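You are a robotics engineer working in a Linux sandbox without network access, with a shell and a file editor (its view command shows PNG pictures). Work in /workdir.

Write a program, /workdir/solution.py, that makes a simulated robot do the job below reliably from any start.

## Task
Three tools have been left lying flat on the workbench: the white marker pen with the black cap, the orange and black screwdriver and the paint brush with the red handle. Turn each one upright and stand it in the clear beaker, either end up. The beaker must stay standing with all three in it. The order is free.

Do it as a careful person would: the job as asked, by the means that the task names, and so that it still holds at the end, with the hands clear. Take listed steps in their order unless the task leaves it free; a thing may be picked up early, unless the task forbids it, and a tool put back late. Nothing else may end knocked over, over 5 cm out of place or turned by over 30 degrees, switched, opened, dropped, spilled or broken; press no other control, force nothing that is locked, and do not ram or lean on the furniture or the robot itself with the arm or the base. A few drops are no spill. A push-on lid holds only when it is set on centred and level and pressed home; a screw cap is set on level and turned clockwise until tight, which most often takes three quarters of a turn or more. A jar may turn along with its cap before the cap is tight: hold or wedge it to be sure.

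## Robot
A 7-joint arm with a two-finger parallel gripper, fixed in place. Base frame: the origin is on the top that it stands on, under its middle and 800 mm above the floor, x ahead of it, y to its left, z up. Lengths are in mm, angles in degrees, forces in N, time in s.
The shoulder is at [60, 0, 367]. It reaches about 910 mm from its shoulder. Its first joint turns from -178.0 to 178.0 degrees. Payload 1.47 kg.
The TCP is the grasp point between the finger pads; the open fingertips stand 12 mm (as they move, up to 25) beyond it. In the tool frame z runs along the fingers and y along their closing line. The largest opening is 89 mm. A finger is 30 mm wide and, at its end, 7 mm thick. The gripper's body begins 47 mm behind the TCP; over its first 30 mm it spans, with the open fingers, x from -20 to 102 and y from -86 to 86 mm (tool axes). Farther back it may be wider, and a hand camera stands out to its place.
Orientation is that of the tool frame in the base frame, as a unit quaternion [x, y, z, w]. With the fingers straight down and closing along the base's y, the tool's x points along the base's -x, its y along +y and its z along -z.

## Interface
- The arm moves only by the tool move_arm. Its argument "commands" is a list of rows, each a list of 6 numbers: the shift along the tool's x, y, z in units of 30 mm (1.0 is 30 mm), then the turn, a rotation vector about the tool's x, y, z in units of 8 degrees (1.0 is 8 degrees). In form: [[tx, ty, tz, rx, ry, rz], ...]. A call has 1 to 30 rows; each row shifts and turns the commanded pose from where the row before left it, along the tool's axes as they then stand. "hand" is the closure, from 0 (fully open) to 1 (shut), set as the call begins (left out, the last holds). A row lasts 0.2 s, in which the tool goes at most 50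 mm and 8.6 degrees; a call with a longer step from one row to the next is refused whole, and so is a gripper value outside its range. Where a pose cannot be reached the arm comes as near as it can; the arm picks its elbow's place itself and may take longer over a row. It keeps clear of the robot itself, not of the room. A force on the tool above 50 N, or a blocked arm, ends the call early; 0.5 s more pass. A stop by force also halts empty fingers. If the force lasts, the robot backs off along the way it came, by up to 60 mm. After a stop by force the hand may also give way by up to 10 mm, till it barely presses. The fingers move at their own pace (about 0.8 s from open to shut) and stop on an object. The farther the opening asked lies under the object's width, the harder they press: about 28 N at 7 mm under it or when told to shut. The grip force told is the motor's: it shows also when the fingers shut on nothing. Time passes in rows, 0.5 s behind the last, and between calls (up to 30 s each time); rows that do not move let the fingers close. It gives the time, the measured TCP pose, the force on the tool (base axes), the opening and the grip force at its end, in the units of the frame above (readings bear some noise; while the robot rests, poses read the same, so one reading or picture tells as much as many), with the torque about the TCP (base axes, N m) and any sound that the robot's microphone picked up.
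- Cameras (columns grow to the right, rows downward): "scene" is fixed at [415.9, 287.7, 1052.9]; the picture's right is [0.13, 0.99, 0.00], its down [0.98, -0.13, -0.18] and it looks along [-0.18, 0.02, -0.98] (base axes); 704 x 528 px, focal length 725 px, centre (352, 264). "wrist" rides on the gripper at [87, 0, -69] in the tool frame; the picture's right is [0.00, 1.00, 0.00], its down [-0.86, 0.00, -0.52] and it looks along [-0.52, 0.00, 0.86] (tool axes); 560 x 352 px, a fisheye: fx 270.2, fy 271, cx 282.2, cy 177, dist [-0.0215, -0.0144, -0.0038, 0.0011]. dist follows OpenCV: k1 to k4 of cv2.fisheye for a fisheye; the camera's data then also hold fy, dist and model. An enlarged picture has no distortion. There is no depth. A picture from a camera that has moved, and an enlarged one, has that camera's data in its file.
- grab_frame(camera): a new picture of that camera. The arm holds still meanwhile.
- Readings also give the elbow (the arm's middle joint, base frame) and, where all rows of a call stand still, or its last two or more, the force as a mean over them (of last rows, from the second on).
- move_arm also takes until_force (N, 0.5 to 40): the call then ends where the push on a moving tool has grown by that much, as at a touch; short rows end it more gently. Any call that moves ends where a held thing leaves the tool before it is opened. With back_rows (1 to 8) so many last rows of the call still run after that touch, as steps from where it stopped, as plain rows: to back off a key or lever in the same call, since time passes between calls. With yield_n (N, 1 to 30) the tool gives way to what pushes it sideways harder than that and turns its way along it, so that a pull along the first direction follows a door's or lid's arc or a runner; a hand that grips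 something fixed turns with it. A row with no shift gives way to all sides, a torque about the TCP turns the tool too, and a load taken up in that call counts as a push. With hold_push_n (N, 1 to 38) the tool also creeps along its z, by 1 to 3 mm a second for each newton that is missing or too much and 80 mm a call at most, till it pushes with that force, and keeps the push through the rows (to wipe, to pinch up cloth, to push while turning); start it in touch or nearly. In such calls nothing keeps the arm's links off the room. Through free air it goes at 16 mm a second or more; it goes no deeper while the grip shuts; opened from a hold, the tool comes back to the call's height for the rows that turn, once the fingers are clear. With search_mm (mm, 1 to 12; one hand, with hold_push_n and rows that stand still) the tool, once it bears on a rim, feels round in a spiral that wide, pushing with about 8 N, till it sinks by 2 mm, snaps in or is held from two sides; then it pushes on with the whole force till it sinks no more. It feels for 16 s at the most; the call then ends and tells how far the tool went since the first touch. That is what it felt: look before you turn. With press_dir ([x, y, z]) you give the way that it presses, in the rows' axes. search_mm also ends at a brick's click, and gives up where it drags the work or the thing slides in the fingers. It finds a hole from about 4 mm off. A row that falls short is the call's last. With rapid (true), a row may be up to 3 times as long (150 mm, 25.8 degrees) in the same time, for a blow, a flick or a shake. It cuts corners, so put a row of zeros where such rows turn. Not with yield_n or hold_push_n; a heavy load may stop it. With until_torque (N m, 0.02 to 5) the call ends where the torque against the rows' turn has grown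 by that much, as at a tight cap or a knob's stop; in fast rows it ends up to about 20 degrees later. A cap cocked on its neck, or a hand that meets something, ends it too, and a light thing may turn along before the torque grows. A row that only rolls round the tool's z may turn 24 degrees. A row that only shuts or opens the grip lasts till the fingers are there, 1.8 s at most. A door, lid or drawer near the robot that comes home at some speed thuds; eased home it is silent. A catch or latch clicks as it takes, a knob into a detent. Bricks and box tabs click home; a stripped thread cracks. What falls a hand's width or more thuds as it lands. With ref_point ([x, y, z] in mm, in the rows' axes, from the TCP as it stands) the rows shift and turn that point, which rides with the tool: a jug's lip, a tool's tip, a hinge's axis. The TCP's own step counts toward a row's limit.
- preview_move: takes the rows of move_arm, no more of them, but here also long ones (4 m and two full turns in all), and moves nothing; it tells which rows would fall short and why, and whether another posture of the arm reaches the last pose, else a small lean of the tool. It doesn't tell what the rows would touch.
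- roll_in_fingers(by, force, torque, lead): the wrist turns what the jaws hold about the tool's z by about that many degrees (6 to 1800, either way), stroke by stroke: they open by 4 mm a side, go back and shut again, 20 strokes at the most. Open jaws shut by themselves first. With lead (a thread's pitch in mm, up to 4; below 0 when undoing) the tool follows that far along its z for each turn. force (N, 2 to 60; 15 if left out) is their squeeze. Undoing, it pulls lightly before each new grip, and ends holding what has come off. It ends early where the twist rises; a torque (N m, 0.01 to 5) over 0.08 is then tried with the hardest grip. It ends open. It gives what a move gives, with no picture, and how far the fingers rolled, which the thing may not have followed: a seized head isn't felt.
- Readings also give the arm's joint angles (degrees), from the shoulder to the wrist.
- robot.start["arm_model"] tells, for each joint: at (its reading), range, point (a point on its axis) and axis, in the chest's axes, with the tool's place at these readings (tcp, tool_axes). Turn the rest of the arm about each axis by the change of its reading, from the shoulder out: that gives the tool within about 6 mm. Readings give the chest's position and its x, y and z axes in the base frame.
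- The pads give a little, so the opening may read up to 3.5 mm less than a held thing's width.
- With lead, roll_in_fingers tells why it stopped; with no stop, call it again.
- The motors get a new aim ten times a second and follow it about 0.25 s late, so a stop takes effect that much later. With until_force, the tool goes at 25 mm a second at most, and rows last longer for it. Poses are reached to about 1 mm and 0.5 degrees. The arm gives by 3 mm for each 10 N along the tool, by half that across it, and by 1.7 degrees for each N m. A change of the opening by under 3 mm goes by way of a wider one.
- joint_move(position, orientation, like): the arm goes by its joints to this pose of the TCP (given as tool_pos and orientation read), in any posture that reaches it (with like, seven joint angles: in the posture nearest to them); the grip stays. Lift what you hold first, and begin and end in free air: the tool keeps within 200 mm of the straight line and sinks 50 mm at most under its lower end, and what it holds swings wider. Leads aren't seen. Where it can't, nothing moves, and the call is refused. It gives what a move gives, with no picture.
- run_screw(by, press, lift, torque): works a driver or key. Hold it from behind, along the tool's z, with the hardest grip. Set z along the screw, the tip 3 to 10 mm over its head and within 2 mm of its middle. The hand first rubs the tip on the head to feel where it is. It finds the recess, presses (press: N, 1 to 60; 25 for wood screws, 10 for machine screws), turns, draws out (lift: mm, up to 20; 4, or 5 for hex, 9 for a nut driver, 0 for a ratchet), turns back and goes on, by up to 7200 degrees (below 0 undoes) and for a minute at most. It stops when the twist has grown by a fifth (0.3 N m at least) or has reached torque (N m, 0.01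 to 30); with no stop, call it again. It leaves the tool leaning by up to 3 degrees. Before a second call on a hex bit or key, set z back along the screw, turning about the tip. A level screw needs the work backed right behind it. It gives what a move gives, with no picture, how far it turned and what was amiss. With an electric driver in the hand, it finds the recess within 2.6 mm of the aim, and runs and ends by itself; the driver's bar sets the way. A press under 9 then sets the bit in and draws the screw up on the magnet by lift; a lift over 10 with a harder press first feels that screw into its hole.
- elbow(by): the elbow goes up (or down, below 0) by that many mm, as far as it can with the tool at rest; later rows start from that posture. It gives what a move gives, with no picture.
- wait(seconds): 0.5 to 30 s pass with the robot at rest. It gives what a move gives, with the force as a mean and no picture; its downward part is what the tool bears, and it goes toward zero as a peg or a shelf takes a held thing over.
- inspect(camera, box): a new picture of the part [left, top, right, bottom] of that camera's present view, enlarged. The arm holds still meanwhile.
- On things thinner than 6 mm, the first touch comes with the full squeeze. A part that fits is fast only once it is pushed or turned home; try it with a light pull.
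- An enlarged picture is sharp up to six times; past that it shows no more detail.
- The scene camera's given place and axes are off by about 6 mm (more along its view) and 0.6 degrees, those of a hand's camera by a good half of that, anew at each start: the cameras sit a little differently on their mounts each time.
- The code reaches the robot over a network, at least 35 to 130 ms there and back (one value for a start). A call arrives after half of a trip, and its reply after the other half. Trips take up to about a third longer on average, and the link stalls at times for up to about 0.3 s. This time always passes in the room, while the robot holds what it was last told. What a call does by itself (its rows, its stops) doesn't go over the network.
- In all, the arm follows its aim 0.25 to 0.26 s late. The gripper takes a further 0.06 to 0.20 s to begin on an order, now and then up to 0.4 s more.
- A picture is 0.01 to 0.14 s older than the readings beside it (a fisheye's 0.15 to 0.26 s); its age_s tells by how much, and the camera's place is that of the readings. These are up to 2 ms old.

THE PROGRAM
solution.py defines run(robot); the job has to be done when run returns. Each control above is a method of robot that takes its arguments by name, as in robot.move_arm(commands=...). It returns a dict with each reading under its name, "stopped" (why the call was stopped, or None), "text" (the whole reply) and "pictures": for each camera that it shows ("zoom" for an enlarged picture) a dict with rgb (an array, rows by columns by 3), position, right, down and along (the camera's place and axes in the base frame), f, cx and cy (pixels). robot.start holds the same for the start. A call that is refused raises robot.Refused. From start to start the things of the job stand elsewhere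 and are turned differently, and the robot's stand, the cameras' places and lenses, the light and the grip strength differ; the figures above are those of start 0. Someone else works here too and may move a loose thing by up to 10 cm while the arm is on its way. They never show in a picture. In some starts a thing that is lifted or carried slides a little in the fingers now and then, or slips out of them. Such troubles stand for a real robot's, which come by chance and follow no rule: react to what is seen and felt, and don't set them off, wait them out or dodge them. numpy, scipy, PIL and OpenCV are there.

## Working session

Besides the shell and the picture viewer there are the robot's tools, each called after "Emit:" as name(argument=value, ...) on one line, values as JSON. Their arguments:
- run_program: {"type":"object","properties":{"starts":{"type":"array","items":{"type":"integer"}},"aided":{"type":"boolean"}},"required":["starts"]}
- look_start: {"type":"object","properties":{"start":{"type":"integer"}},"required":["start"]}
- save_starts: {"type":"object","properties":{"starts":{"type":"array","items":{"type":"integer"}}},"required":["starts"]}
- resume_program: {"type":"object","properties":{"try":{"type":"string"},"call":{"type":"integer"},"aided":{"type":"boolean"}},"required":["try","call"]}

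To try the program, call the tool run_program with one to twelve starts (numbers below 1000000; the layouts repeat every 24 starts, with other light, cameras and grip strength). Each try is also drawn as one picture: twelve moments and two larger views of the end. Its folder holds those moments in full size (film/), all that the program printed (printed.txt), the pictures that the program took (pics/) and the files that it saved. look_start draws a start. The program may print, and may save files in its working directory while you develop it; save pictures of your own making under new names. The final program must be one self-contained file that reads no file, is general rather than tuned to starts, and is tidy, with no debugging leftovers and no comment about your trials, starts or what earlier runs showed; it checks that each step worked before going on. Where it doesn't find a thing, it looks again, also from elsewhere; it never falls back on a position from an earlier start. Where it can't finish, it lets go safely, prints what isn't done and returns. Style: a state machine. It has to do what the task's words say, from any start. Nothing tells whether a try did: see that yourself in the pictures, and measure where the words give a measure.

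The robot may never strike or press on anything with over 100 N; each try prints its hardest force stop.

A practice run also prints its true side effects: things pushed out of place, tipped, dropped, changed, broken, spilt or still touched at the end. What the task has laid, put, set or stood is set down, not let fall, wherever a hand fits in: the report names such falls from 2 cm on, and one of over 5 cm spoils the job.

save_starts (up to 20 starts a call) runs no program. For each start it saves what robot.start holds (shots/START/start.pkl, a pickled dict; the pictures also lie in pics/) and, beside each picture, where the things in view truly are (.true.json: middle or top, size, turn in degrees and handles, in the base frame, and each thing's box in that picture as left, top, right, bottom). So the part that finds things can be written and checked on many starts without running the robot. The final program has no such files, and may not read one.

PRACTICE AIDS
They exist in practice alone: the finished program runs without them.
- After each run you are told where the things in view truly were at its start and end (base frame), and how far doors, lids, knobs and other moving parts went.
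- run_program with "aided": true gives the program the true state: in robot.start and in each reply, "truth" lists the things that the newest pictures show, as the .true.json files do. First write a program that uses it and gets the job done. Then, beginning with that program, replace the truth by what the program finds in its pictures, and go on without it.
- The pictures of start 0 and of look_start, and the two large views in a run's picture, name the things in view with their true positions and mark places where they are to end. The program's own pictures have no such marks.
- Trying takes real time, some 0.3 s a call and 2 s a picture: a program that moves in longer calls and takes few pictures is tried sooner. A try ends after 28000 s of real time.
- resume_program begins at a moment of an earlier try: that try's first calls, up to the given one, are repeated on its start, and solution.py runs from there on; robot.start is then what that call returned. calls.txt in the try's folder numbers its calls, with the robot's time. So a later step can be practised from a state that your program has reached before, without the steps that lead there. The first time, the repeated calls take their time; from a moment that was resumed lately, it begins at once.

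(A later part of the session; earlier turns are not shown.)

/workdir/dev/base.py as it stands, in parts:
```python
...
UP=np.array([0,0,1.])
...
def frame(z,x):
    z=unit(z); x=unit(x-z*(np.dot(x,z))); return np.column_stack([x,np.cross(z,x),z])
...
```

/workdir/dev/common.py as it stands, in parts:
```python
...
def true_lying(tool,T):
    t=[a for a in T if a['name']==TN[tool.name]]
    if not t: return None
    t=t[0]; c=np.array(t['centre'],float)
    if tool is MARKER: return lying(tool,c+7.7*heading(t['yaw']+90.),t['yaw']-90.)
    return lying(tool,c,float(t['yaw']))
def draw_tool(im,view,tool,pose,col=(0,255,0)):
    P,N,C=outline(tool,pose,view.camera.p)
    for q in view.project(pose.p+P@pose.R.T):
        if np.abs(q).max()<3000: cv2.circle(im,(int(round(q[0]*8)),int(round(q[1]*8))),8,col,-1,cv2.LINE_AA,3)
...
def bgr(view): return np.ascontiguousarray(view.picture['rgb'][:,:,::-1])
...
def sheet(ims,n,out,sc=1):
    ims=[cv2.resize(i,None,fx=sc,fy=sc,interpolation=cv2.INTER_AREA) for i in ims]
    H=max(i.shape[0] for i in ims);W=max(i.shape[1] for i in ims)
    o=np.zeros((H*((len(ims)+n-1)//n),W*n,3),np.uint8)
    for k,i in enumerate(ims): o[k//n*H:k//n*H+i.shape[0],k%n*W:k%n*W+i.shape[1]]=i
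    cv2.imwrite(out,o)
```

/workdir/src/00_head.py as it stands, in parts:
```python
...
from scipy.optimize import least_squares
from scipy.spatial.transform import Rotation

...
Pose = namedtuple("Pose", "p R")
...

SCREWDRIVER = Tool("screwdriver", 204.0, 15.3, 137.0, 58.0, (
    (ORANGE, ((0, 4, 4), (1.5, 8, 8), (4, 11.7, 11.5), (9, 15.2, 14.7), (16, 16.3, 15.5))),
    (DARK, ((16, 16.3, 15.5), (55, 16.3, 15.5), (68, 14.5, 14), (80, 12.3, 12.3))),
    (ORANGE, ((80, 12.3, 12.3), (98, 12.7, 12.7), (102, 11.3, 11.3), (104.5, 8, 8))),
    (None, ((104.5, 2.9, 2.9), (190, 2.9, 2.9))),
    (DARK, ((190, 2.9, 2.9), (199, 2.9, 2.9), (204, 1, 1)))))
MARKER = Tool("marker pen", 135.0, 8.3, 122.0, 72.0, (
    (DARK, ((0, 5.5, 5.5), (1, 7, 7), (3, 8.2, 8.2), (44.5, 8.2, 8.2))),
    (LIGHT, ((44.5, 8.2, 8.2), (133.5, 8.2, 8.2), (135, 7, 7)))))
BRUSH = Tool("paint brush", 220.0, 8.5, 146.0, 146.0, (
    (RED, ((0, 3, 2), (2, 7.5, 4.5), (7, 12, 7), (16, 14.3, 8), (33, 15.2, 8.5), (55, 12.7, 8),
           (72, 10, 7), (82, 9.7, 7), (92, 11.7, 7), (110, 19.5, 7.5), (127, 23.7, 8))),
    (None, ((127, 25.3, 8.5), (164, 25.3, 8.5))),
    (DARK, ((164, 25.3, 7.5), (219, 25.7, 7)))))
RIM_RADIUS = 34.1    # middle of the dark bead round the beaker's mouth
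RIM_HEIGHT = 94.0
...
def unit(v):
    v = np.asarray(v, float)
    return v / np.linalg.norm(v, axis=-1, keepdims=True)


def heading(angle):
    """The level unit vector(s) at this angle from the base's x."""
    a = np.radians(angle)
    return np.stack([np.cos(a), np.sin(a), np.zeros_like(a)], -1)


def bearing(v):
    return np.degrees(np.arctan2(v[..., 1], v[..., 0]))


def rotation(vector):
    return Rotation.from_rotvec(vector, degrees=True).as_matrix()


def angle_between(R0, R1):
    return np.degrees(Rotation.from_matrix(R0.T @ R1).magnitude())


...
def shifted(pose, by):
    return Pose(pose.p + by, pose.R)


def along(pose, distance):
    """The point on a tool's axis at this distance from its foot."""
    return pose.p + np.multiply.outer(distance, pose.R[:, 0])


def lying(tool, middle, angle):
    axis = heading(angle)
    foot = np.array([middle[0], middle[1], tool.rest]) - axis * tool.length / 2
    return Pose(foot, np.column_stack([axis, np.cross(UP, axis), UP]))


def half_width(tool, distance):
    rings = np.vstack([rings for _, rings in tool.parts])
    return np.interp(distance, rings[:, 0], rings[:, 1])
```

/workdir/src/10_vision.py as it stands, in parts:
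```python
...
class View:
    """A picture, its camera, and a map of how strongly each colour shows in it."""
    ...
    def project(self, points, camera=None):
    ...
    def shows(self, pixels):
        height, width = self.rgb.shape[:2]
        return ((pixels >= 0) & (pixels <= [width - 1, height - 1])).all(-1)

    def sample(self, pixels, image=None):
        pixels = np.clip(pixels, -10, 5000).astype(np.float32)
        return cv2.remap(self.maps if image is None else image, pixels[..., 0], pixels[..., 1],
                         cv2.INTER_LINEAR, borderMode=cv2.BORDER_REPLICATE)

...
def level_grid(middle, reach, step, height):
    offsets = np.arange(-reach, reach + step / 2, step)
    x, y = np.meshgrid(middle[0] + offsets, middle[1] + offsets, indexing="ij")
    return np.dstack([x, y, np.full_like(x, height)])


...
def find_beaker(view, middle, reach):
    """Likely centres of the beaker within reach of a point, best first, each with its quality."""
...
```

View /workdir/dev/t.png

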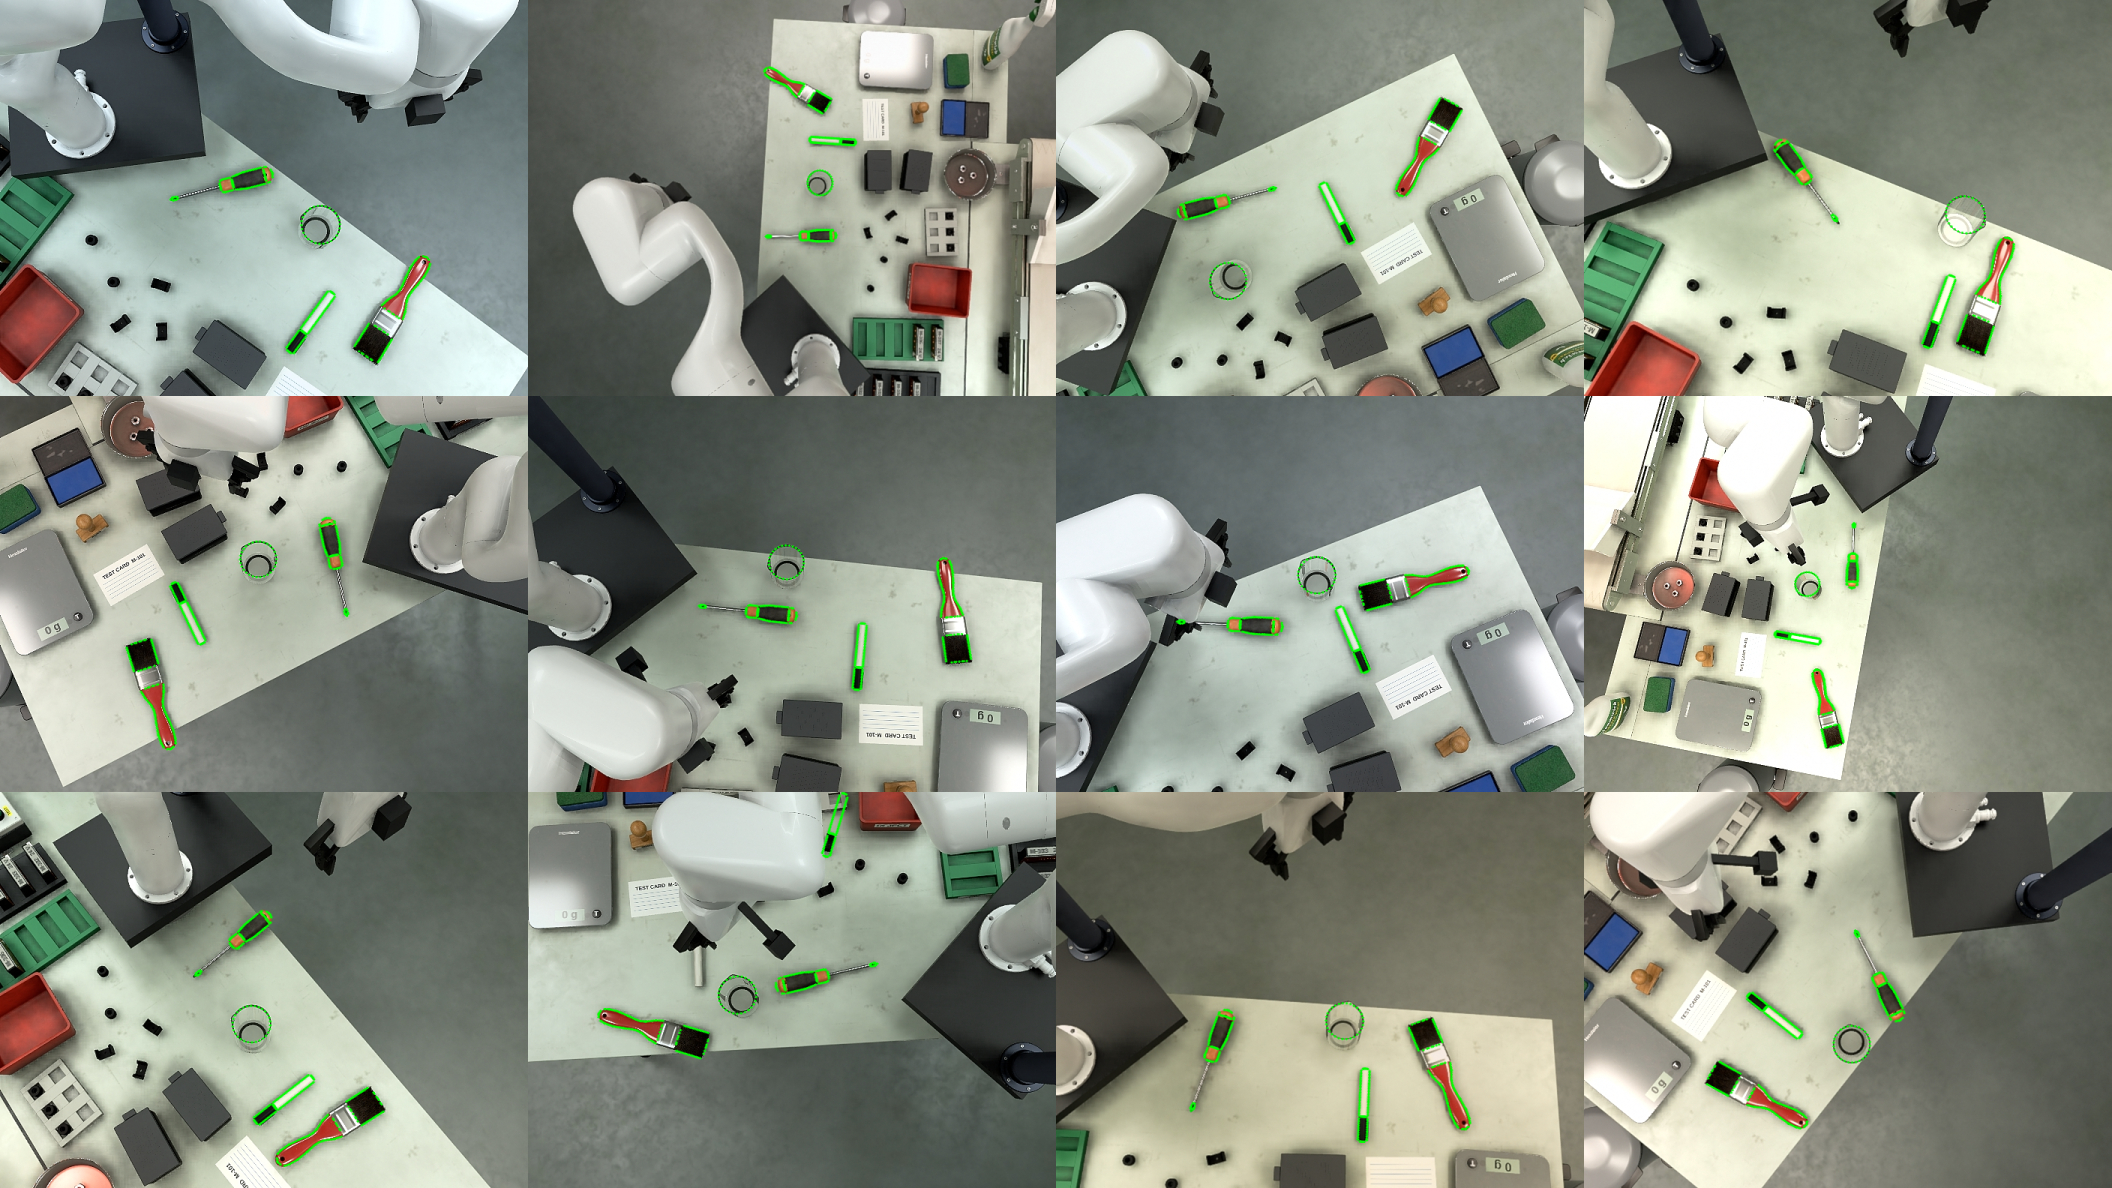

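```bash
cd /workdir; cat > src/20_bench.py <<'E'
class BenchMap:
    """Where the bench is bare and where other things stand on it, as seen in one picture.

    `known` are the outlines of the job's own things as (points, radii); they count as bare bench.
    """
    STEP = 3.0
    CLUTTER_HEIGHT = 62.0

    def __init__(self, view, known):
        self.grid = level_grid((100, 0), 900, self.STEP, 0.0)
        self.origin = self.grid[0, 0, :2]
        pixels = view.project(self.grid)
        seen = view.shows(pixels)
        colour = np.log(view.sample(pixels, cv2.GaussianBlur(view.rgb, (0, 0), 1.0)) + 15)
        slope = np.hypot(ndimage.sobel(colour, 0), ndimage.sobel(colour, 1)).max(2) / 32
        smooth = ndimage.binary_opening((slope < 0.025) & seen)

        covered = np.zeros(view.rgb.shape[:2], np.uint8)
        for points, radii in known:
            depth = (points - view.camera.p) @ view.camera.R[:, 2]
            for pixel, size in zip(view.project(points), (radii + 12) * view.picture["f"] / depth):
                cv2.circle(covered, tuple(np.rint(pixel).astype(int).tolist()), int(size), 1, -1)
        covered = (view.sample(pixels, covered) > 0) & seen
        border = ndimage.binary_dilation(covered, iterations=4) & smooth & ~covered

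        regions, count = ndimage.label(smooth & ~covered)
        labels = np.arange(count + 1)
        light = colour.mean(2)
        level = np.percentile(light[border], 60) if border.any() else np.inf
        beside = np.bincount(regions[border & (light > level - 0.3)], minlength=count + 1)
        bright = ndimage.mean(light, regions, labels) > level - 0.35
        bench = ((beside > 15) & bright & (labels > 0))[regions]
        floor = ((np.bincount(regions.ravel()) * self.STEP ** 2 > 60000) & ~bright & (labels > 0))[regions]
        nearest = ndimage.distance_transform_edt(~(bench | floor), return_distances=False, return_indices=True)
        bare = bench | covered & bench[tuple(nearest)]
        self.bare = bare | ndimage.binary_fill_holes(bare) & (light > level - 0.35) & ~ndimage.binary_opening(
            ~bare, iterations=4)
        self.clutter = ndimage.binary_opening(~(self.bare | floor | covered) & seen, iterations=3)
        self.room = ndimage.distance_transform_edt(self.bare) * self.STEP
        self.to_clutter = ndimage.distance_transform_edt(~self.clutter) * self.STEP

    def look_up(self, field, points):
        cells = np.clip(np.rint((points[..., :2] - self.origin) / self.STEP).astype(int), 0, len(field) - 1)
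        return field[cells[..., 0], cells[..., 1]]


def tool_balls(tool, pose):
    """A row of spheres that covers a tool: centres and radii."""
    s = np.linspace(8, tool.length - 6, int(tool.length / 16))
    return along(pose, s), half_width(tool, s) + 1


def beaker_balls(centre):
    heights = np.linspace(0, RIM_HEIGHT, 6)
    return centre + np.outer(heights, UP), np.full(len(heights), RIM_RADIUS + 4)


E
cat > dev/t_map.py <<'E'
exec(open('/workdir/dev/common.py').read())
ims=[]
for i in sys.argv[1:]:
    s=pickle.load(open(f'shots/{i}/start.pkl','rb')); T=json.load(open(f'shots/{i}/pics/000_scene.true.json'))['things']
    v=View(s['pictures']['scene']); im=bgr(v)
    b=np.array([a for a in T if a['name']=='lab beaker'][0]['centre'],float)*[1,1,0]
    b2=find_beaker(v,b,60)[0][0]
    known=[beaker_balls(b2)]+[tool_balls(t,shifted(true_lying(t,T),b2-b)) for t in (SCREWDRIVER,MARKER,BRUSH)]
    t0=time.time(); M=BenchMap(v,known); print(time.time()-t0)
    o=v.sample(v.project(M.grid),im).copy(); o[~v.shows(v.project(M.grid))]=0
    o[M.bare]=o[M.bare]*.6+np.array([0,100,0]); o[M.clutter]=o[M.clutter]*.6+np.array([0,0,100])
    c=((v.aim()[:2]-M.origin)/3).astype(int)
    ims.append(np.pad(o,((200,200),(200,200),(0,0)))[c[0]+20:c[0]+380,c[1]+20:c[1]+380])
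sheet(ims[:12],4,'dev/t.png',1.4)
E
python3 dev/t_map.py 0 1 2 3 4 5 6 7 8 9 10 11
```

```text
0.304579496383667
0.2831430435180664
0.45330071449279785
0.42275571823120117
0.4401223659515381
0.3933219909667969
0.40343379974365234
0.4337167739868164
0.4257330894470215
0.40650177001953125
0.36064720153808594
0.35407233238220215
```

View /workdir/dev/t.png

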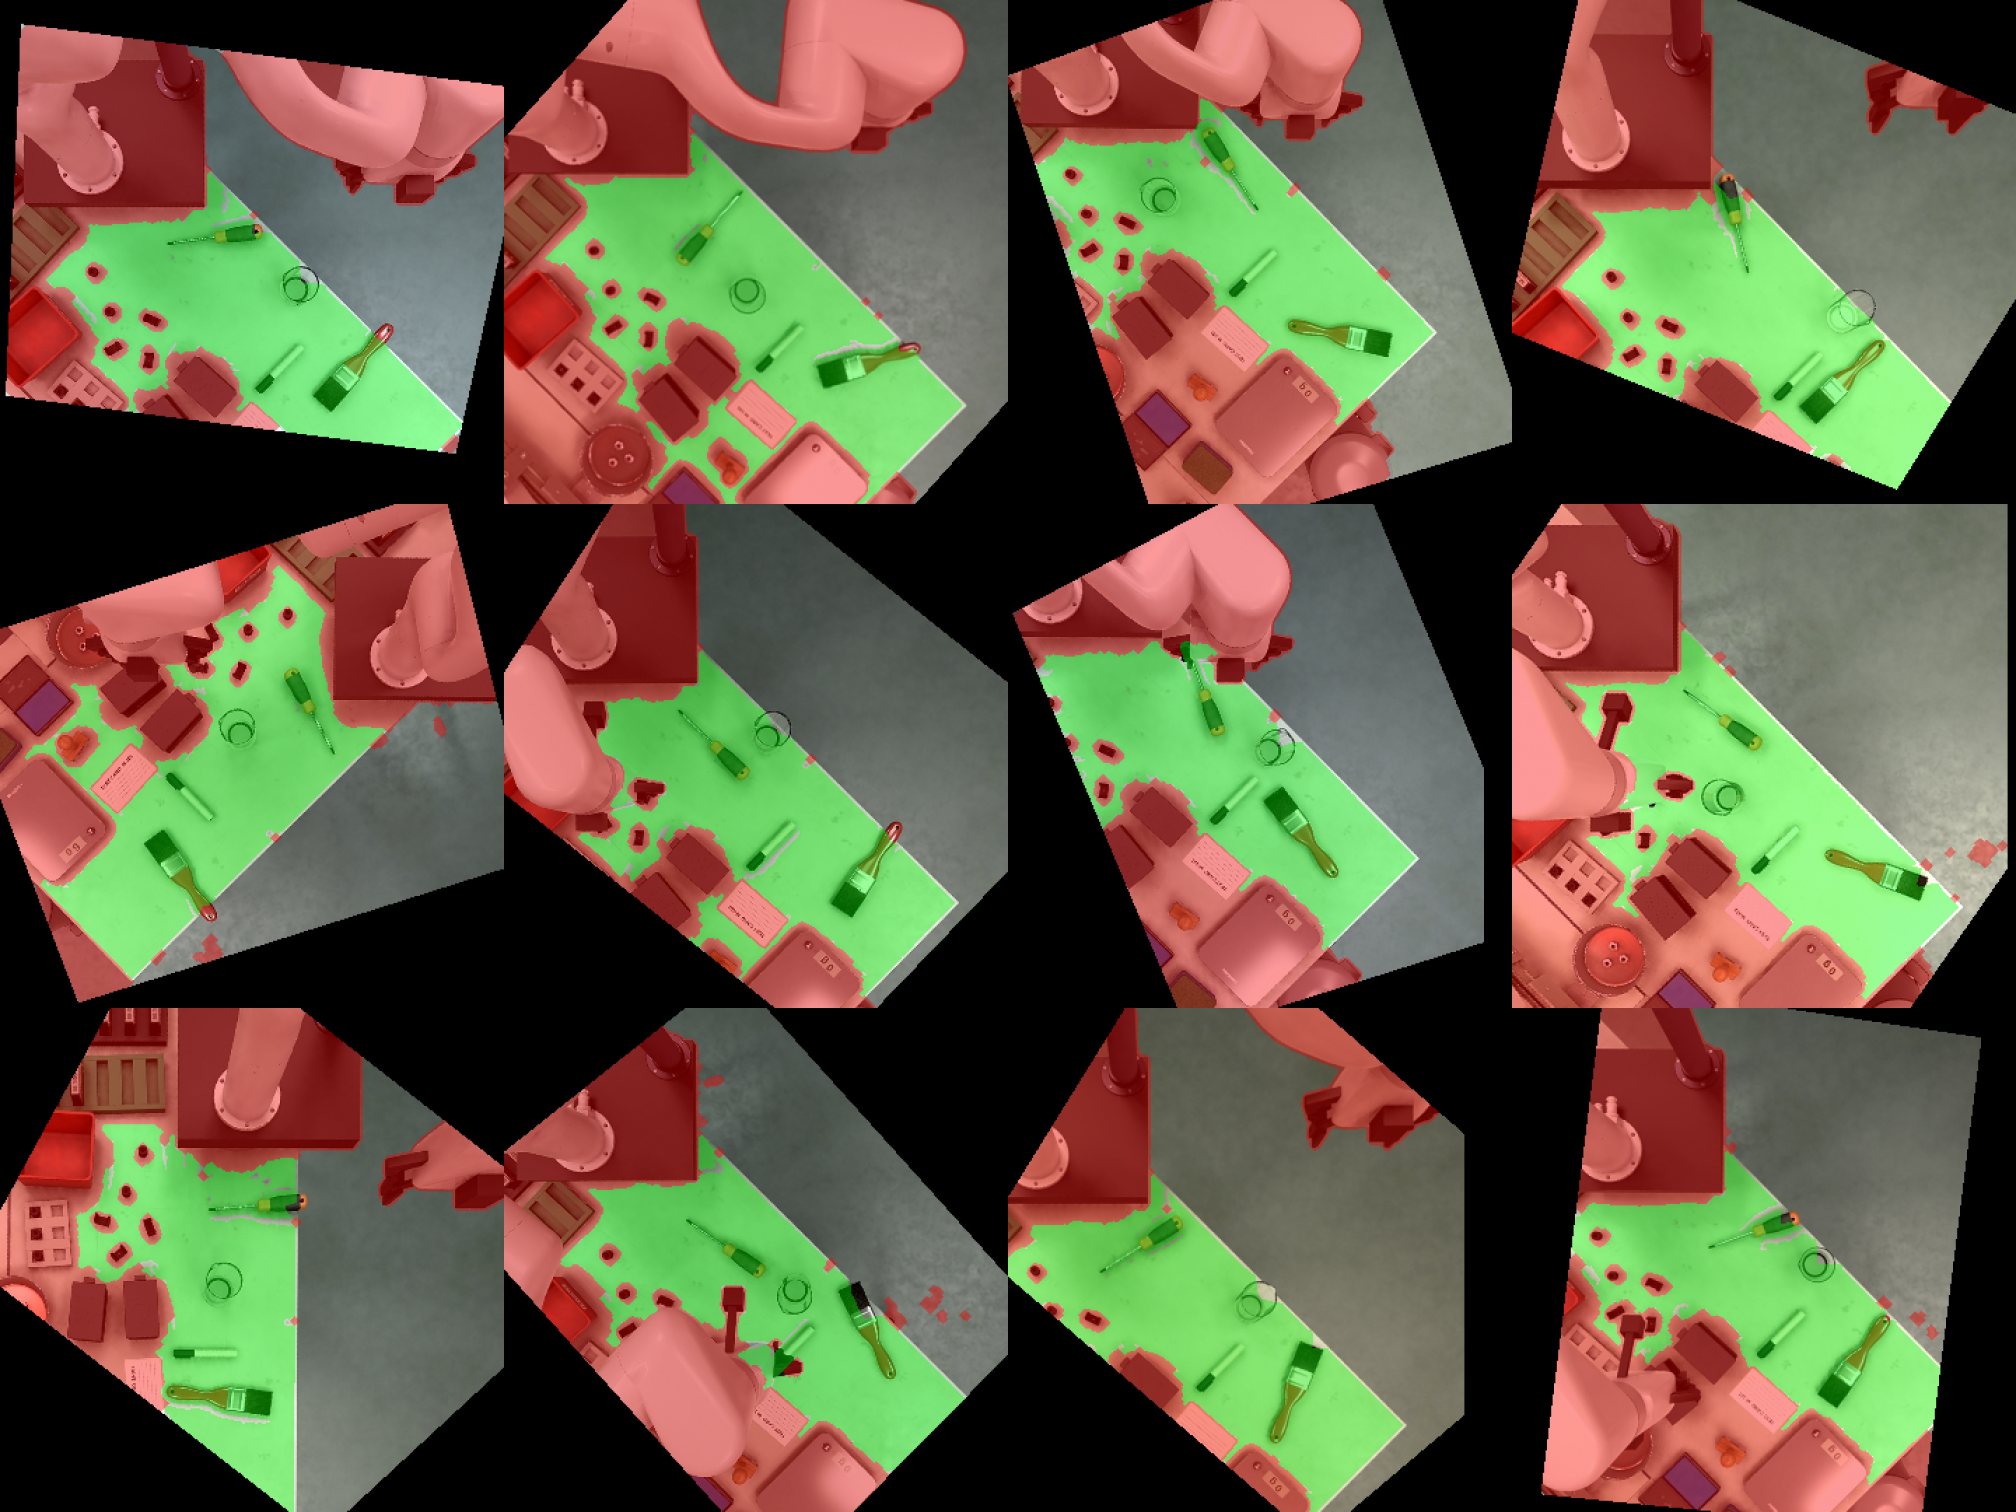

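```bash
cd /workdir; python3 - <<'E'
import re
s=open('src/20_bench.py').read()
s=s.replace("""        nearest = ndimage.distance_transform_edt(~(bench""","""        floor = ndimage.binary_closing(floor, iterations=8) & ~bench
        nearest = ndimage.distance_transform_edt(~(bench""")
s=s.replace("""        self.clutter = ndimage.binary_opening(~(self.bare | floor | covered) & seen, iterations=3)
""","""        strange = (colour.min(2) < level - 0.7) & seen & ~(self.bare | floor | covered)
        self.clutter = ndimage.binary_opening(strange, iterations=2)
""")
open('src/20_bench.py','w').write(s)
E
cat > src/30_arm.py <<'E'
# ---------------------------------------------------------------- the arm

CAMERA = np.array([87.0, 0.0, -69.0])    # the wrist camera's place in the hand's frame
CAMERA_LEAN = 31.0                       # the hand's lean at which that camera looks straight down
FULL_OPENING = 89.0


def finger_reach(opening):
    """How far the fingertips stand beyond the TCP."""
    return float(np.interp(opening, (0, 22, 44, 67, 89), (25.4, 25.3, 23.7, 19.5, 12.0)))


def hand_axes(direction, lean):
    """Fingers down, closing across `direction`, the wrist leaning that way and the camera on the other side."""
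    sin, cos = np.sin(np.radians(lean)), np.cos(np.radians(lean))
    x, z = sin * UP - cos * direction, -cos * UP - sin * direction
    return np.column_stack([x, np.cross(z, x), z])


def hand_balls(opening):
    """Spheres (x, y, z, radius) that cover the hand, its camera and the last link."""
    half = opening / 2
    middle = [(*CAMERA, 24), (70, 0, -95, 12), (50, 0, -120, 12), (0, 0, -65, 24), (0, 0, -125, 42),
              (0, 0, -165, 45), (0, 0, -205, 48), (0, 0, -247, 52), (0, 0, -275, 48)]
    side = np.array([(0, 35, -65, 24), (0, 25, -95, 32), (0, half / 2 + 42, -45, 20), (0, half + 14, -25, 17),
                     (0, half + 5, -3, 12), (8, half + 3, 16, 6), (-8, half + 3, 16, 6)])
    return np.vstack([middle, side, side * [1, -1, 1, 1]])


class Kinematics:
    """Forward and inverse kinematics for many postures at once, with the elbow kept up."""
    LOW = np.array([-165, -90, -175, 10, -130, 10, -170])
    HIGH = np.array([165, 100, 175, 170, 130, 165, 170])

    def __init__(self, start):
        model, chest = start["arm_model"], np.array(start["chest position"], float)
        self.at = np.array(model["at"], float)
        self.axes = unit(model["axis"])
        self.points = np.array(model["point"], float) + chest
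        self.tcp = Pose(np.array(model["tcp"], float) + chest, np.array(model["tool_axes"], float).T)
        self.shoulder = self.points[0] * [1, 1, 0]

    def forward(self, q):
        """The hand's poses, and a point on each joint's axis and that axis."""
        R, shift = np.tile(np.eye(3), (len(q), 1, 1)), np.zeros((len(q), 3))
        points, axes = [], []
        for point, axis, change in zip(self.points, self.axes, (q - self.at).T):
            points.append(R @ point + shift)
            axes.append(R @ axis)
            R = R @ rotation(np.outer(change, axis))
            shift = points[-1] - R @ point
        return Pose(R @ self.tcp.p + shift, R @ self.tcp.R), np.stack(points, 1), np.stack(axes, 1)

    def solve(self, poses):
        """Postures for these poses, and how many degrees each stays inside the easy range (below 0: not)."""
        p, R = np.array([pose.p for pose in poses]), np.array([pose.R for pose in poses])
        q = np.tile([0.0, 10, 0, 100, 0, 80, 0], (len(p), 1))
        q[:, 0] = bearing(p - 250 * R[:, :, 2] - self.shoulder)
        twist = self.forward(q)[0].R.transpose(0, 2, 1) @ R
        q[:, 6] = np.degrees(np.arctan2(twist[:, 1, 0] - twist[:, 0, 1], twist[:, 0, 0] + twist[:, 1, 1]))
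        free = [0, 1, 3, 4, 5, 6]
        for _ in range(22):
            hand, points, axes = self.forward(q)
            error = np.hstack([(p - hand.p) / 300, Rotation.from_matrix(R @ hand.R.transpose(0, 2, 1)).as_rotvec()])
            J = np.concatenate([np.cross(axes, hand.p[:, None] - points) / 300, axes], 2)[:, free]
            step = np.linalg.solve(J @ J.transpose(0, 2, 1) + 1e-3 * np.eye(6), J @ error[..., None])[..., 0]
            q[:, free] += np.degrees(step / np.maximum(1, np.abs(step).max(1, keepdims=True) / 0.4))
        q = (q + 180) % 360 - 180
        margin = np.minimum(q - self.LOW, self.HIGH - q).min(1)
        return q, np.where(np.linalg.norm(error, axis=1) < 0.002, margin, -180)


class Surroundings:
    """What the arm must keep clear of: its own stand, the bench, the clutter on it and the job's things."""
    PLATE_MIDDLE, PLATE_HALF = np.array([0, 45, 0]), np.array([140, 175, 100])
    POSTS = ((60, 0, 72, 430), (-95, 175, 35, 1500))    # x, y, radius, top: the arm's foot and the camera's pole

    def __init__(self, kinematics, bench=None, beaker=None, things=()):
        self.kinematics, self.bench, self.things = kinematics, bench, list(things)
        self.posts = self.POSTS + (() if beaker is None else ((*beaker[:2], RIM_RADIUS + 4, RIM_HEIGHT + 2),))

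    def balls(self, q, opening, load=None):
        """Centres and radii of spheres that cover the hand, the forearm and the load, for each posture."""
        hand, points, axes = self.kinematics.forward(q)
        riding = hand_balls(opening) if load is None else np.vstack([hand_balls(opening), np.column_stack(load)])
        wrist, forearm, pin = points[:, 5], axes[:, 4], axes[:, 5]
        arm = np.stack([wrist, wrist + 65 * pin, wrist - 65 * pin, wrist - 100 * forearm, wrist - 200 * forearm], 1)
        centres = hand.p[:, None] + riding[:, :3] @ hand.R.transpose(0, 2, 1)
        return np.concatenate([centres, arm], 1), np.r_[riding[:, 3], 55, 50, 50, 60, 60]

    def clearance(self, q, opening, load=None, on_bench=False):
        """The least gap for each posture. With on_bench, the fingers and the load may touch the bench."""
        centres, radii = self.balls(q, opening, load)
        x, y, z = np.moveaxis(centres, 2, 0)
        gaps = [np.linalg.norm(np.maximum(np.abs(centres - self.PLATE_MIDDLE) - self.PLATE_HALF, 0), axis=2)]
        gaps += [np.hypot(np.maximum(np.hypot(x - px, y - py) - radius, 0), np.maximum(z - top, 0))
                 for px, py, radius, top in self.posts]
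        gaps += [(np.linalg.norm(centres[:, :, None] - points, axis=3) - sizes).min(2) for points, sizes in self.things]
        if self.bench is not None:
            gaps.append(np.hypot(self.bench.look_up(self.bench.to_clutter, centres),
                                 np.maximum(z - self.bench.CLUTTER_HEIGHT, 0)))
        if not on_bench:
            gaps.append(z)
        return (np.min(gaps, 0) - radii).min(1)

    def rate(self, plans, opening, load=None, on_bench=False):
        """For lists of poses that are run through in turn: the least joint margin and the least gap of each."""
        q, margin = self.kinematics.solve([pose for plan in plans for pose in plan])
        gap = self.clearance(q, opening, load, on_bench)
        jump = np.abs(np.diff(q.reshape(len(plans), -1, 7), axis=1)).max((1, 2), initial=0)
        return np.where(jump < 90, margin.reshape(len(plans), -1).min(1), -180), gap.reshape(len(plans), -1).min(1)

    def route(self, start, goal, opening, load=None):
        """Postures on a clear way between two postures, raised at the shoulder as far as needed; or None."""
        raised = np.array([0.0, -1, 0, 0, 0, 0, 0])
        ends = self.clearance(np.array([start, goal]), opening, load)
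        middle = (start + goal) / 2
        vias = [[]] + [[middle + by * raised] for by in (6, 12, 20, 30)]
        vias += [[start + a * raised, goal + b * raised]
                 for a, b in ((12, 0), (0, 12), (12, 12), (25, 0), (0, 25), (25, 25), (40, 40))]
        for wanted in (25, 10):
            for via in vias:
                corners = [start, *via, goal]
                path = np.vstack([np.linspace(a, b, int(np.abs(b - a).max() / 2) + 2)
                                  for a, b in zip(corners, corners[1:])])
                off = [np.abs(path - end).max(1) for end in (start, goal)]
                needed = np.min([end - 3 + 0.7 * away for end, away in zip(ends, off)], 0)
                if (self.clearance(path, opening, load) >= np.minimum(needed, wanted)).all():
                    return path
        return None


class Blocked(Exception):
    """The arm did not get where it was sent."""


class Dropped(Exception):
    """The tool has left the fingers."""


class Arm:
    """The robot's calls, in terms of poses in the base frame."""

    def __init__(self, robot):
        self.robot, self.reading = robot, robot.start
        self.kinematics = Kinematics(robot.start)
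        self.least_width = None    # while a tool is held: the opening under which it is gone

    @property
    def pose(self):
        return Pose(np.array(self.reading["tool_pos"], float),
                    Rotation.from_quat(self.reading["orientation"]).as_matrix())

    @property
    def posture(self):
        return np.array(self.reading["joint angles"], float)

    @property
    def opening(self):
        return self.reading["gripper_width"]

    def _take(self, reading):
        self.reading = reading
        gone = "left" in (reading["stopped"] or "")
        if self.least_width is not None and (gone or self.opening < self.least_width):
            self.least_width = None
            raise Dropped(reading["stopped"] or "the fingers have closed on nothing")
        return reading["stopped"]

    def _rows(self, poses, step, turn):
        """Rows through these poses, in steps of about equal size."""
        poses = [self.pose, *poses]
        p, R = np.array([pose.p for pose in poses]), Rotation.from_matrix([pose.R for pose in poses])
        effort = np.maximum(np.linalg.norm(np.diff(p, axis=0), axis=1) / step,
                            np.degrees((R[:-1].inv() * R[1:]).magnitude()) / turn)
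        clock = np.r_[0, np.cumsum(effort + 1e-6)]
        ticks = np.linspace(0, clock[-1], int(clock[-1]) + 2)
        p, R = np.column_stack([np.interp(ticks, clock, c) for c in p.T]), Slerp(clock, R)(ticks)
        return np.hstack([R[:-1].inv().apply(np.diff(p, axis=0)) / 30,
                          (R[:-1].inv() * R[1:]).as_rotvec(degrees=True) / 8]).tolist()

    def follow(self, poses, step=35.0, turn=7.0, opening=None, touch=None):
        """Runs through the poses. With `touch` (N) it may end early at a touch, and tells whether it did."""
        options = {} if opening is None else {"hand": float(np.clip(1 - opening / FULL_OPENING, 0, 1))}
        if touch is not None:
            options["until_force"] = touch
        rows = self._rows(poses, step, turn)
        for first in range(0, len(rows), 30):
            stopped = self._take(self.robot.move_arm(commands=rows[first:first + 30], **options))
            if stopped and touch is not None:
                return True
            if stopped:
                raise Blocked(stopped)
        if np.linalg.norm(self.pose.p - poses[-1].p) > 12 or angle_between(self.pose.R, poses[-1].R) > 4:
            raise Blocked("the arm fell short")
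        return False

    def settle(self, pose):
        """Takes out what error a move has left."""
        for _ in range(3):
            if np.linalg.norm(self.pose.p - pose.p) < 0.6 and angle_between(self.pose.R, pose.R) < 0.3:
                return
            self.follow([pose], 10, 3)

    def travel(self, goal, surroundings, opening=None, load=None, step=45.0, turn=8.0):
        """Goes to a pose in free air by a clear way."""
        (here, there), (_, margin) = self.kinematics.solve([self.pose, goal])
        if margin < -4:
            raise Blocked("out of reach")
        path = surroundings.route(self.posture, there, max(self.opening, opening or 0), load)
        if path is None:
            raise Blocked("no clear way")
        hands = self.kinematics.forward(path)[0]
        self.follow([Pose(p, R) for p, R in zip(hands.p[1:-1], hands.R[1:-1])] + [goal], step, turn, opening)
        if np.abs(self.posture - there).max() > 25 and load is None:
            self.swing(goal, there)

    def swing(self, goal, posture):
        """Goes by the joints, which also puts the elbow where it is wanted."""
        stopped = self._take(self.robot.joint_move(
            position=goal.p.tolist(), orientation=Rotation.from_matrix(goal.R).as_quat().tolist(),
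            like=posture.tolist()))
        if stopped:
            raise Blocked(stopped)

    def set_fingers(self, opening):
        self.least_width = None
        self.follow([self.pose], opening=opening)


E
sed -i 's/^from scipy.spatial.transform import Rotation$/from scipy.spatial.transform import Rotation, Slerp/' src/00_head.py
cat > src/40_plans.py <<'E'
# ---------------------------------------------------------------- plans

Grasp = namedtuple("Grasp", "at lean flipped")    # flipped: the wrist's side is the foot's, not the top's
LOOK_HEIGHT = 115.0


def grip_width(tool, at):
    return 2 * half_width(tool, at)


def open_width(tool, at):
    return min(grip_width(tool, at) + 24, 76.0)


def grasp_pose(tool, pose, grasp):
    """The hand's pose with the pads round a lying tool and their lowest corner just off the bench."""
    direction = pose.R[:, 0] * (-1 if grasp.flipped else 1)
    R = hand_axes(direction, grasp.lean)
    gap = max(1.3, tool.rest - 12)
    slope = np.tan(np.radians(grasp.lean)) + 1e-9
    ahead = np.clip((tool.rest - gap) * (1 / slope - slope) / 2, -14, 14)
    corner = along(pose, grasp.at) * [1, 1, 0] + ahead * direction + gap * UP
    return Pose(corner - R @ [-15 * np.sign(slope), 0, finger_reach(grip_width(tool, grasp.at))], R)


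def descent(hand):
    """The poses by which the hand comes down to a grasp, or goes up from it in reverse."""
    return [shifted(hand, height * UP) for height in (LOOK_HEIGHT, 70, 30, 0)]


def rate_grasps(tool, poses, grasps, surroundings):
    """Joint margins and gaps, by pose and grasp."""
    plans = [descent(grasp_pose(tool, pose, grasp)) for pose in poses for grasp in grasps]
    margin, gap = surroundings.rate(plans, open_width(tool, grasps[0].at), on_bench=True)
    return margin.reshape(len(poses), -1), gap.reshape(len(poses), -1)


def raising_grasps(tool):
    return [Grasp(tool.grip, lean, False) for lean in (42, 36, 30, 25)]


def plan_raising(tool, pose, surroundings, least_gap=12):
    """A grasp from which the tool can be stood up, or None."""
    grasps = raising_grasps(tool)
    (margin,), (gap,) = rate_grasps(tool, [pose], grasps, surroundings)
    easy = (margin > 3) & (gap > least_gap)
    return grasps[np.argmax(easy)] if easy.any() else None


def free_spots(tool, surroundings, count=150):
    """Poses in which the tool would lie well clear on bare bench, the roomiest first."""
    bench = surroundings.bench
    middles = bench.grid[::6, ::6][bench.room[::6, ::6] > 40]
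    distance = np.linalg.norm(middles - surroundings.kinematics.shoulder, axis=1)
    middles = middles[(distance > 300) & (distance < 680)]
    angles = np.arange(0, 360, 15.0)
    s = np.linspace(0, tool.length, 9)
    points = middles[:, None, None] + (s - tool.length / 2)[:, None] * heading(angles)[:, None]
    room = bench.look_up(bench.room, points)
    for x, y, radius, _ in surroundings.posts:
        room = np.minimum(room, np.hypot(points[..., 0] - x, points[..., 1] - y) - radius - 15)
    for centres, radii in surroundings.things:
        room = np.minimum(room, (np.linalg.norm(points[..., None, :2] - centres[:, :2], axis=-1) - radii).min(-1))
    room = (room - half_width(tool, s)).min(2)
    ranked = np.argsort(-room.ravel())[:int((room > 12).sum())]
    spread = ranked[np.unique((np.linspace(0, 1, count) ** 2 * (len(ranked) - 1)).astype(int))] if len(ranked) else []
    return [(lying(tool, middles[i // len(angles)], angles[i % len(angles)]), room.flat[i]) for i in spread]


def plan_relaying(tool, pose, surroundings):
    """A grasp and a new place for a tool that cannot be stood up from where it lies, or None."""
    grasps = [Grasp(at, lean, flipped) for at in tool.balance
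              for flipped in (False, True) for lean in (-40, -25, -12, 0, 12, 25, 40)]
    (margin,), (gap,) = rate_grasps(tool, [pose], grasps, surroundings)
    merit = np.minimum(margin, 15) + np.minimum(gap, 25) - [
        abs(grasp.lean) / 5 + 8 * tool.balance.index(grasp.at) for grasp in grasps]
    usable = [i for i in np.argsort(-merit) if margin[i] > -4 and gap[i] > -3][:5]
    spots = free_spots(tool, surroundings)
    if not usable or not spots:
        return None
    places, room = zip(*spots)
    next_margin, next_gap = rate_grasps(tool, places, raising_grasps(tool)[:2], surroundings)
    ease = np.where((next_margin > 6) & (next_gap > 18),
                    np.minimum(next_margin, 20) / 2 + np.minimum(next_gap, 40) / 2, -np.inf).max(1)
    ease += np.minimum(room, 55) - [np.linalg.norm(along(place, tool.length / 2) - along(pose, tool.length / 2)) / 30
                                    + angle_between(place.R, pose.R) / 20 for place in places]
    good = [i for i in np.argsort(-ease)[:40] if np.isfinite(ease[i])]
    if not good:
        return None
    put_margin, put_gap = rate_grasps(tool, [places[i] for i in good], [grasps[i] for i in usable], surroundings)
    total = np.where((put_margin > 3) & (put_gap > 12), ease[good][:, None] + merit[usable], -np.inf)
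    place, grasp = np.unravel_index(np.argmax(total), total.shape)
    return (grasps[usable[grasp]], places[good[place]]) if np.isfinite(total.max()) else None


def camera_over(point, angle):
    """The hand's pose with its camera at this point, looking straight down."""
    R = hand_axes(heading(angle), CAMERA_LEAN)
    return Pose(point - R @ CAMERA, R)


def standing(foot, lean, side):
    """A tool's pose with its foot here, leaning by the level vector `lean` (degrees), the hand toward `side`."""
    upright = np.column_stack([UP, np.cross(heading(side), UP), heading(side)])
    return Pose(foot, rotation(np.cross(UP, lean)) @ upright)


E
sed -i 's/137.0, 58.0, (/137.0, (58.0,), (/; s/122.0, 72.0, (/122.0, (72.0, 95.0), (/; s/146.0, 146.0, (/146.0, (146.0, 78.0, 33.0), (/' src/00_head.py
cat > dev/t_plan.py <<'E'
exec(open('/workdir/dev/common.py').read())
ims=[]
for i in sys.argv[1:]:
    s=pickle.load(open(f'shots/{i}/start.pkl','rb')); T=json.load(open(f'shots/{i}/pics/000_scene.true.json'))['things']
    v=View(s['pictures']['scene']); im=bgr(v)
    b=np.array([a for a in T if a['name']=='lab beaker'][0]['centre'],float)*[1,1,0]
    b2=find_beaker(v,b,60)[0][0]; v.camera=shifted(v.camera,b-b2)
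    tools=[SCREWDRIVER,MARKER,BRUSH]; P={t:true_lying(t,T) for t in tools}
    M=BenchMap(v,[beaker_balls(b)]+[tool_balls(t,P[t]) for t in tools]); K=Kinematics(s)
    for t in tools:
        t0=time.time()
        S=Surroundings(K,M,b,[tool_balls(o,P[o]) for o in tools if o is not t])
        g=plan_raising(t,P[t],S); r=None
        if g is None:
            r=plan_relaying(t,P[t],S)
            if r: draw_tool(im,v,t,r[1],(255,0,255)); r=(r[0],r[1].p,bearing(r[1].R[:,0]))
        print(i,t.name,g,r,'%.1fs'%(time.time()-t0))
        P[t]=standing(b+[8,0,3],np.array([5.,0,0]),0.)
    ims.append(im)
sheet(ims[:12],4,'dev/t.png',.7)
E
python3 dev/t_plan.py 0 1 2 3 4 5 6 7 8 9 10 11
```

```text
0 screwdriver None (Grasp(at=58.0, lean=-25, flipped=False), array([243.88, 306.12,  15.3 ]), np.float64(-45.000000000000014)) 0.8s
0 marker pen Grasp(at=122.0, lean=30, flipped=False) None 0.0s
0 paint brush Grasp(at=146.0, lean=42, flipped=False) None 0.0s
1 screwdriver Grasp(at=137.0, lean=42, flipped=False) None 0.0s
1 marker pen Grasp(at=122.0, lean=42, flipped=False) None 0.0s
1 paint brush Grasp(at=146.0, lean=42, flipped=False) None 0.0s
2 screwdriver None (Grasp(at=58.0, lean=-25, flipped=True), array([217.48, 332.4 ,  15.3 ]), np.float64(-14.999999999999996)) 1.0s
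2 marker pen Grasp(at=122.0, lean=42, flipped=False) None 0.0s
2 paint brush None (Grasp(at=146.0, lean=-12, flipped=False), array([506.47, 592.25,   8.5 ]), np.float64(-105.0)) 0.9s
3 screwdriver Grasp(at=137.0, lean=30, flipped=False) None 0.0s
3 marker pen None (Grasp(at=72.0, lean=0, flipped=False), array([401.5, 360. ,   8.3]), np.float64(180.0)) 1.4s
3 paint brush Grasp(at=146.0, lean=42, flipped=False) None 0.0s
4 screwdriver None None 0.9s
4 marker pen Grasp(at=122.0, lean=42, flipped=False) None 0.0s
4 paint brush Grasp(at=146.0, lean=42, flipped=False) None 0.0s
5 screwdriver None None 0.2s
5 marker pen Grasp(at=122.0, lean=42, flipped=False) None 0.0s
5 paint brush None None 0.2s
6 screwdriver None (Grasp(at=58.0, lean=12, flipped=True), array([247.  , 358.33,  15.3 ]), np.float64(-59.99999999999999)) 1.0s
6 marker pen None (Grasp(at=72.0, lean=0, flipped=False), array([286.8 , 341.47,   8.3 ]), np.float64(-14.999999999999996)) 1.1s
6 paint brush None (Grasp(at=146.0, lean=0, flipped=False), array([542.47, 610.25,   8.5 ]), np.float64(-105.0)) 1.2s
7 screwdriver None (Grasp(at=58.0, lean=-12, flipped=False), array([458.33, 519.  ,  15.3 ]), np.float64(-149.99999999999997)) 1.0s
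7 marker pen Grasp(at=122.0, lean=42, flipped=False) None 0.0s
7 paint brush None (Grasp(at=78.0, lean=12, flipped=True), array([584.25, 514.47,   8.5 ]), np.float64(-165.00000000000003)) 1.1s
8 screwdriver None None 0.7s
8 marker pen Grasp(at=122.0, lean=42, flipped=False) None 0.0s
8 paint brush Grasp(at=146.0, lean=42, flipped=False) None 0.0s
9 screwdriver None None 0.1s
9 marker pen None (Grasp(at=72.0, lean=12, flipped=False), array([313.75, 211.54,   8.3 ]), np.float64(119.99999999999999)) 0.7s
9 paint brush Grasp(at=146.0, lean=42, flipped=False) None 0.0s
10 screwdriver None None 0.1s
10 marker pen None (Grasp(at=72.0, lean=12, flipped=False), array([345.73, 222.27,   8.3 ]), np.float64(135.0)) 1.1s
10 paint brush Grasp(at=146.0, lean=42, flipped=False) None 0.0s
11 screwdriver None (Grasp(at=58.0, lean=-25, flipped=True), array([369.88, 486.12,  15.3 ]), np.float64(-45.000000000000014)) 0.7s
11 marker pen None (Grasp(at=72.0, lean=12, flipped=False), array([408.25, 472.46,   8.3 ]), np.float64(-59.99999999999999)) 0.8s
11 paint brush Grasp(at=146.0, lean=42, flipped=False) None 0.0s
```

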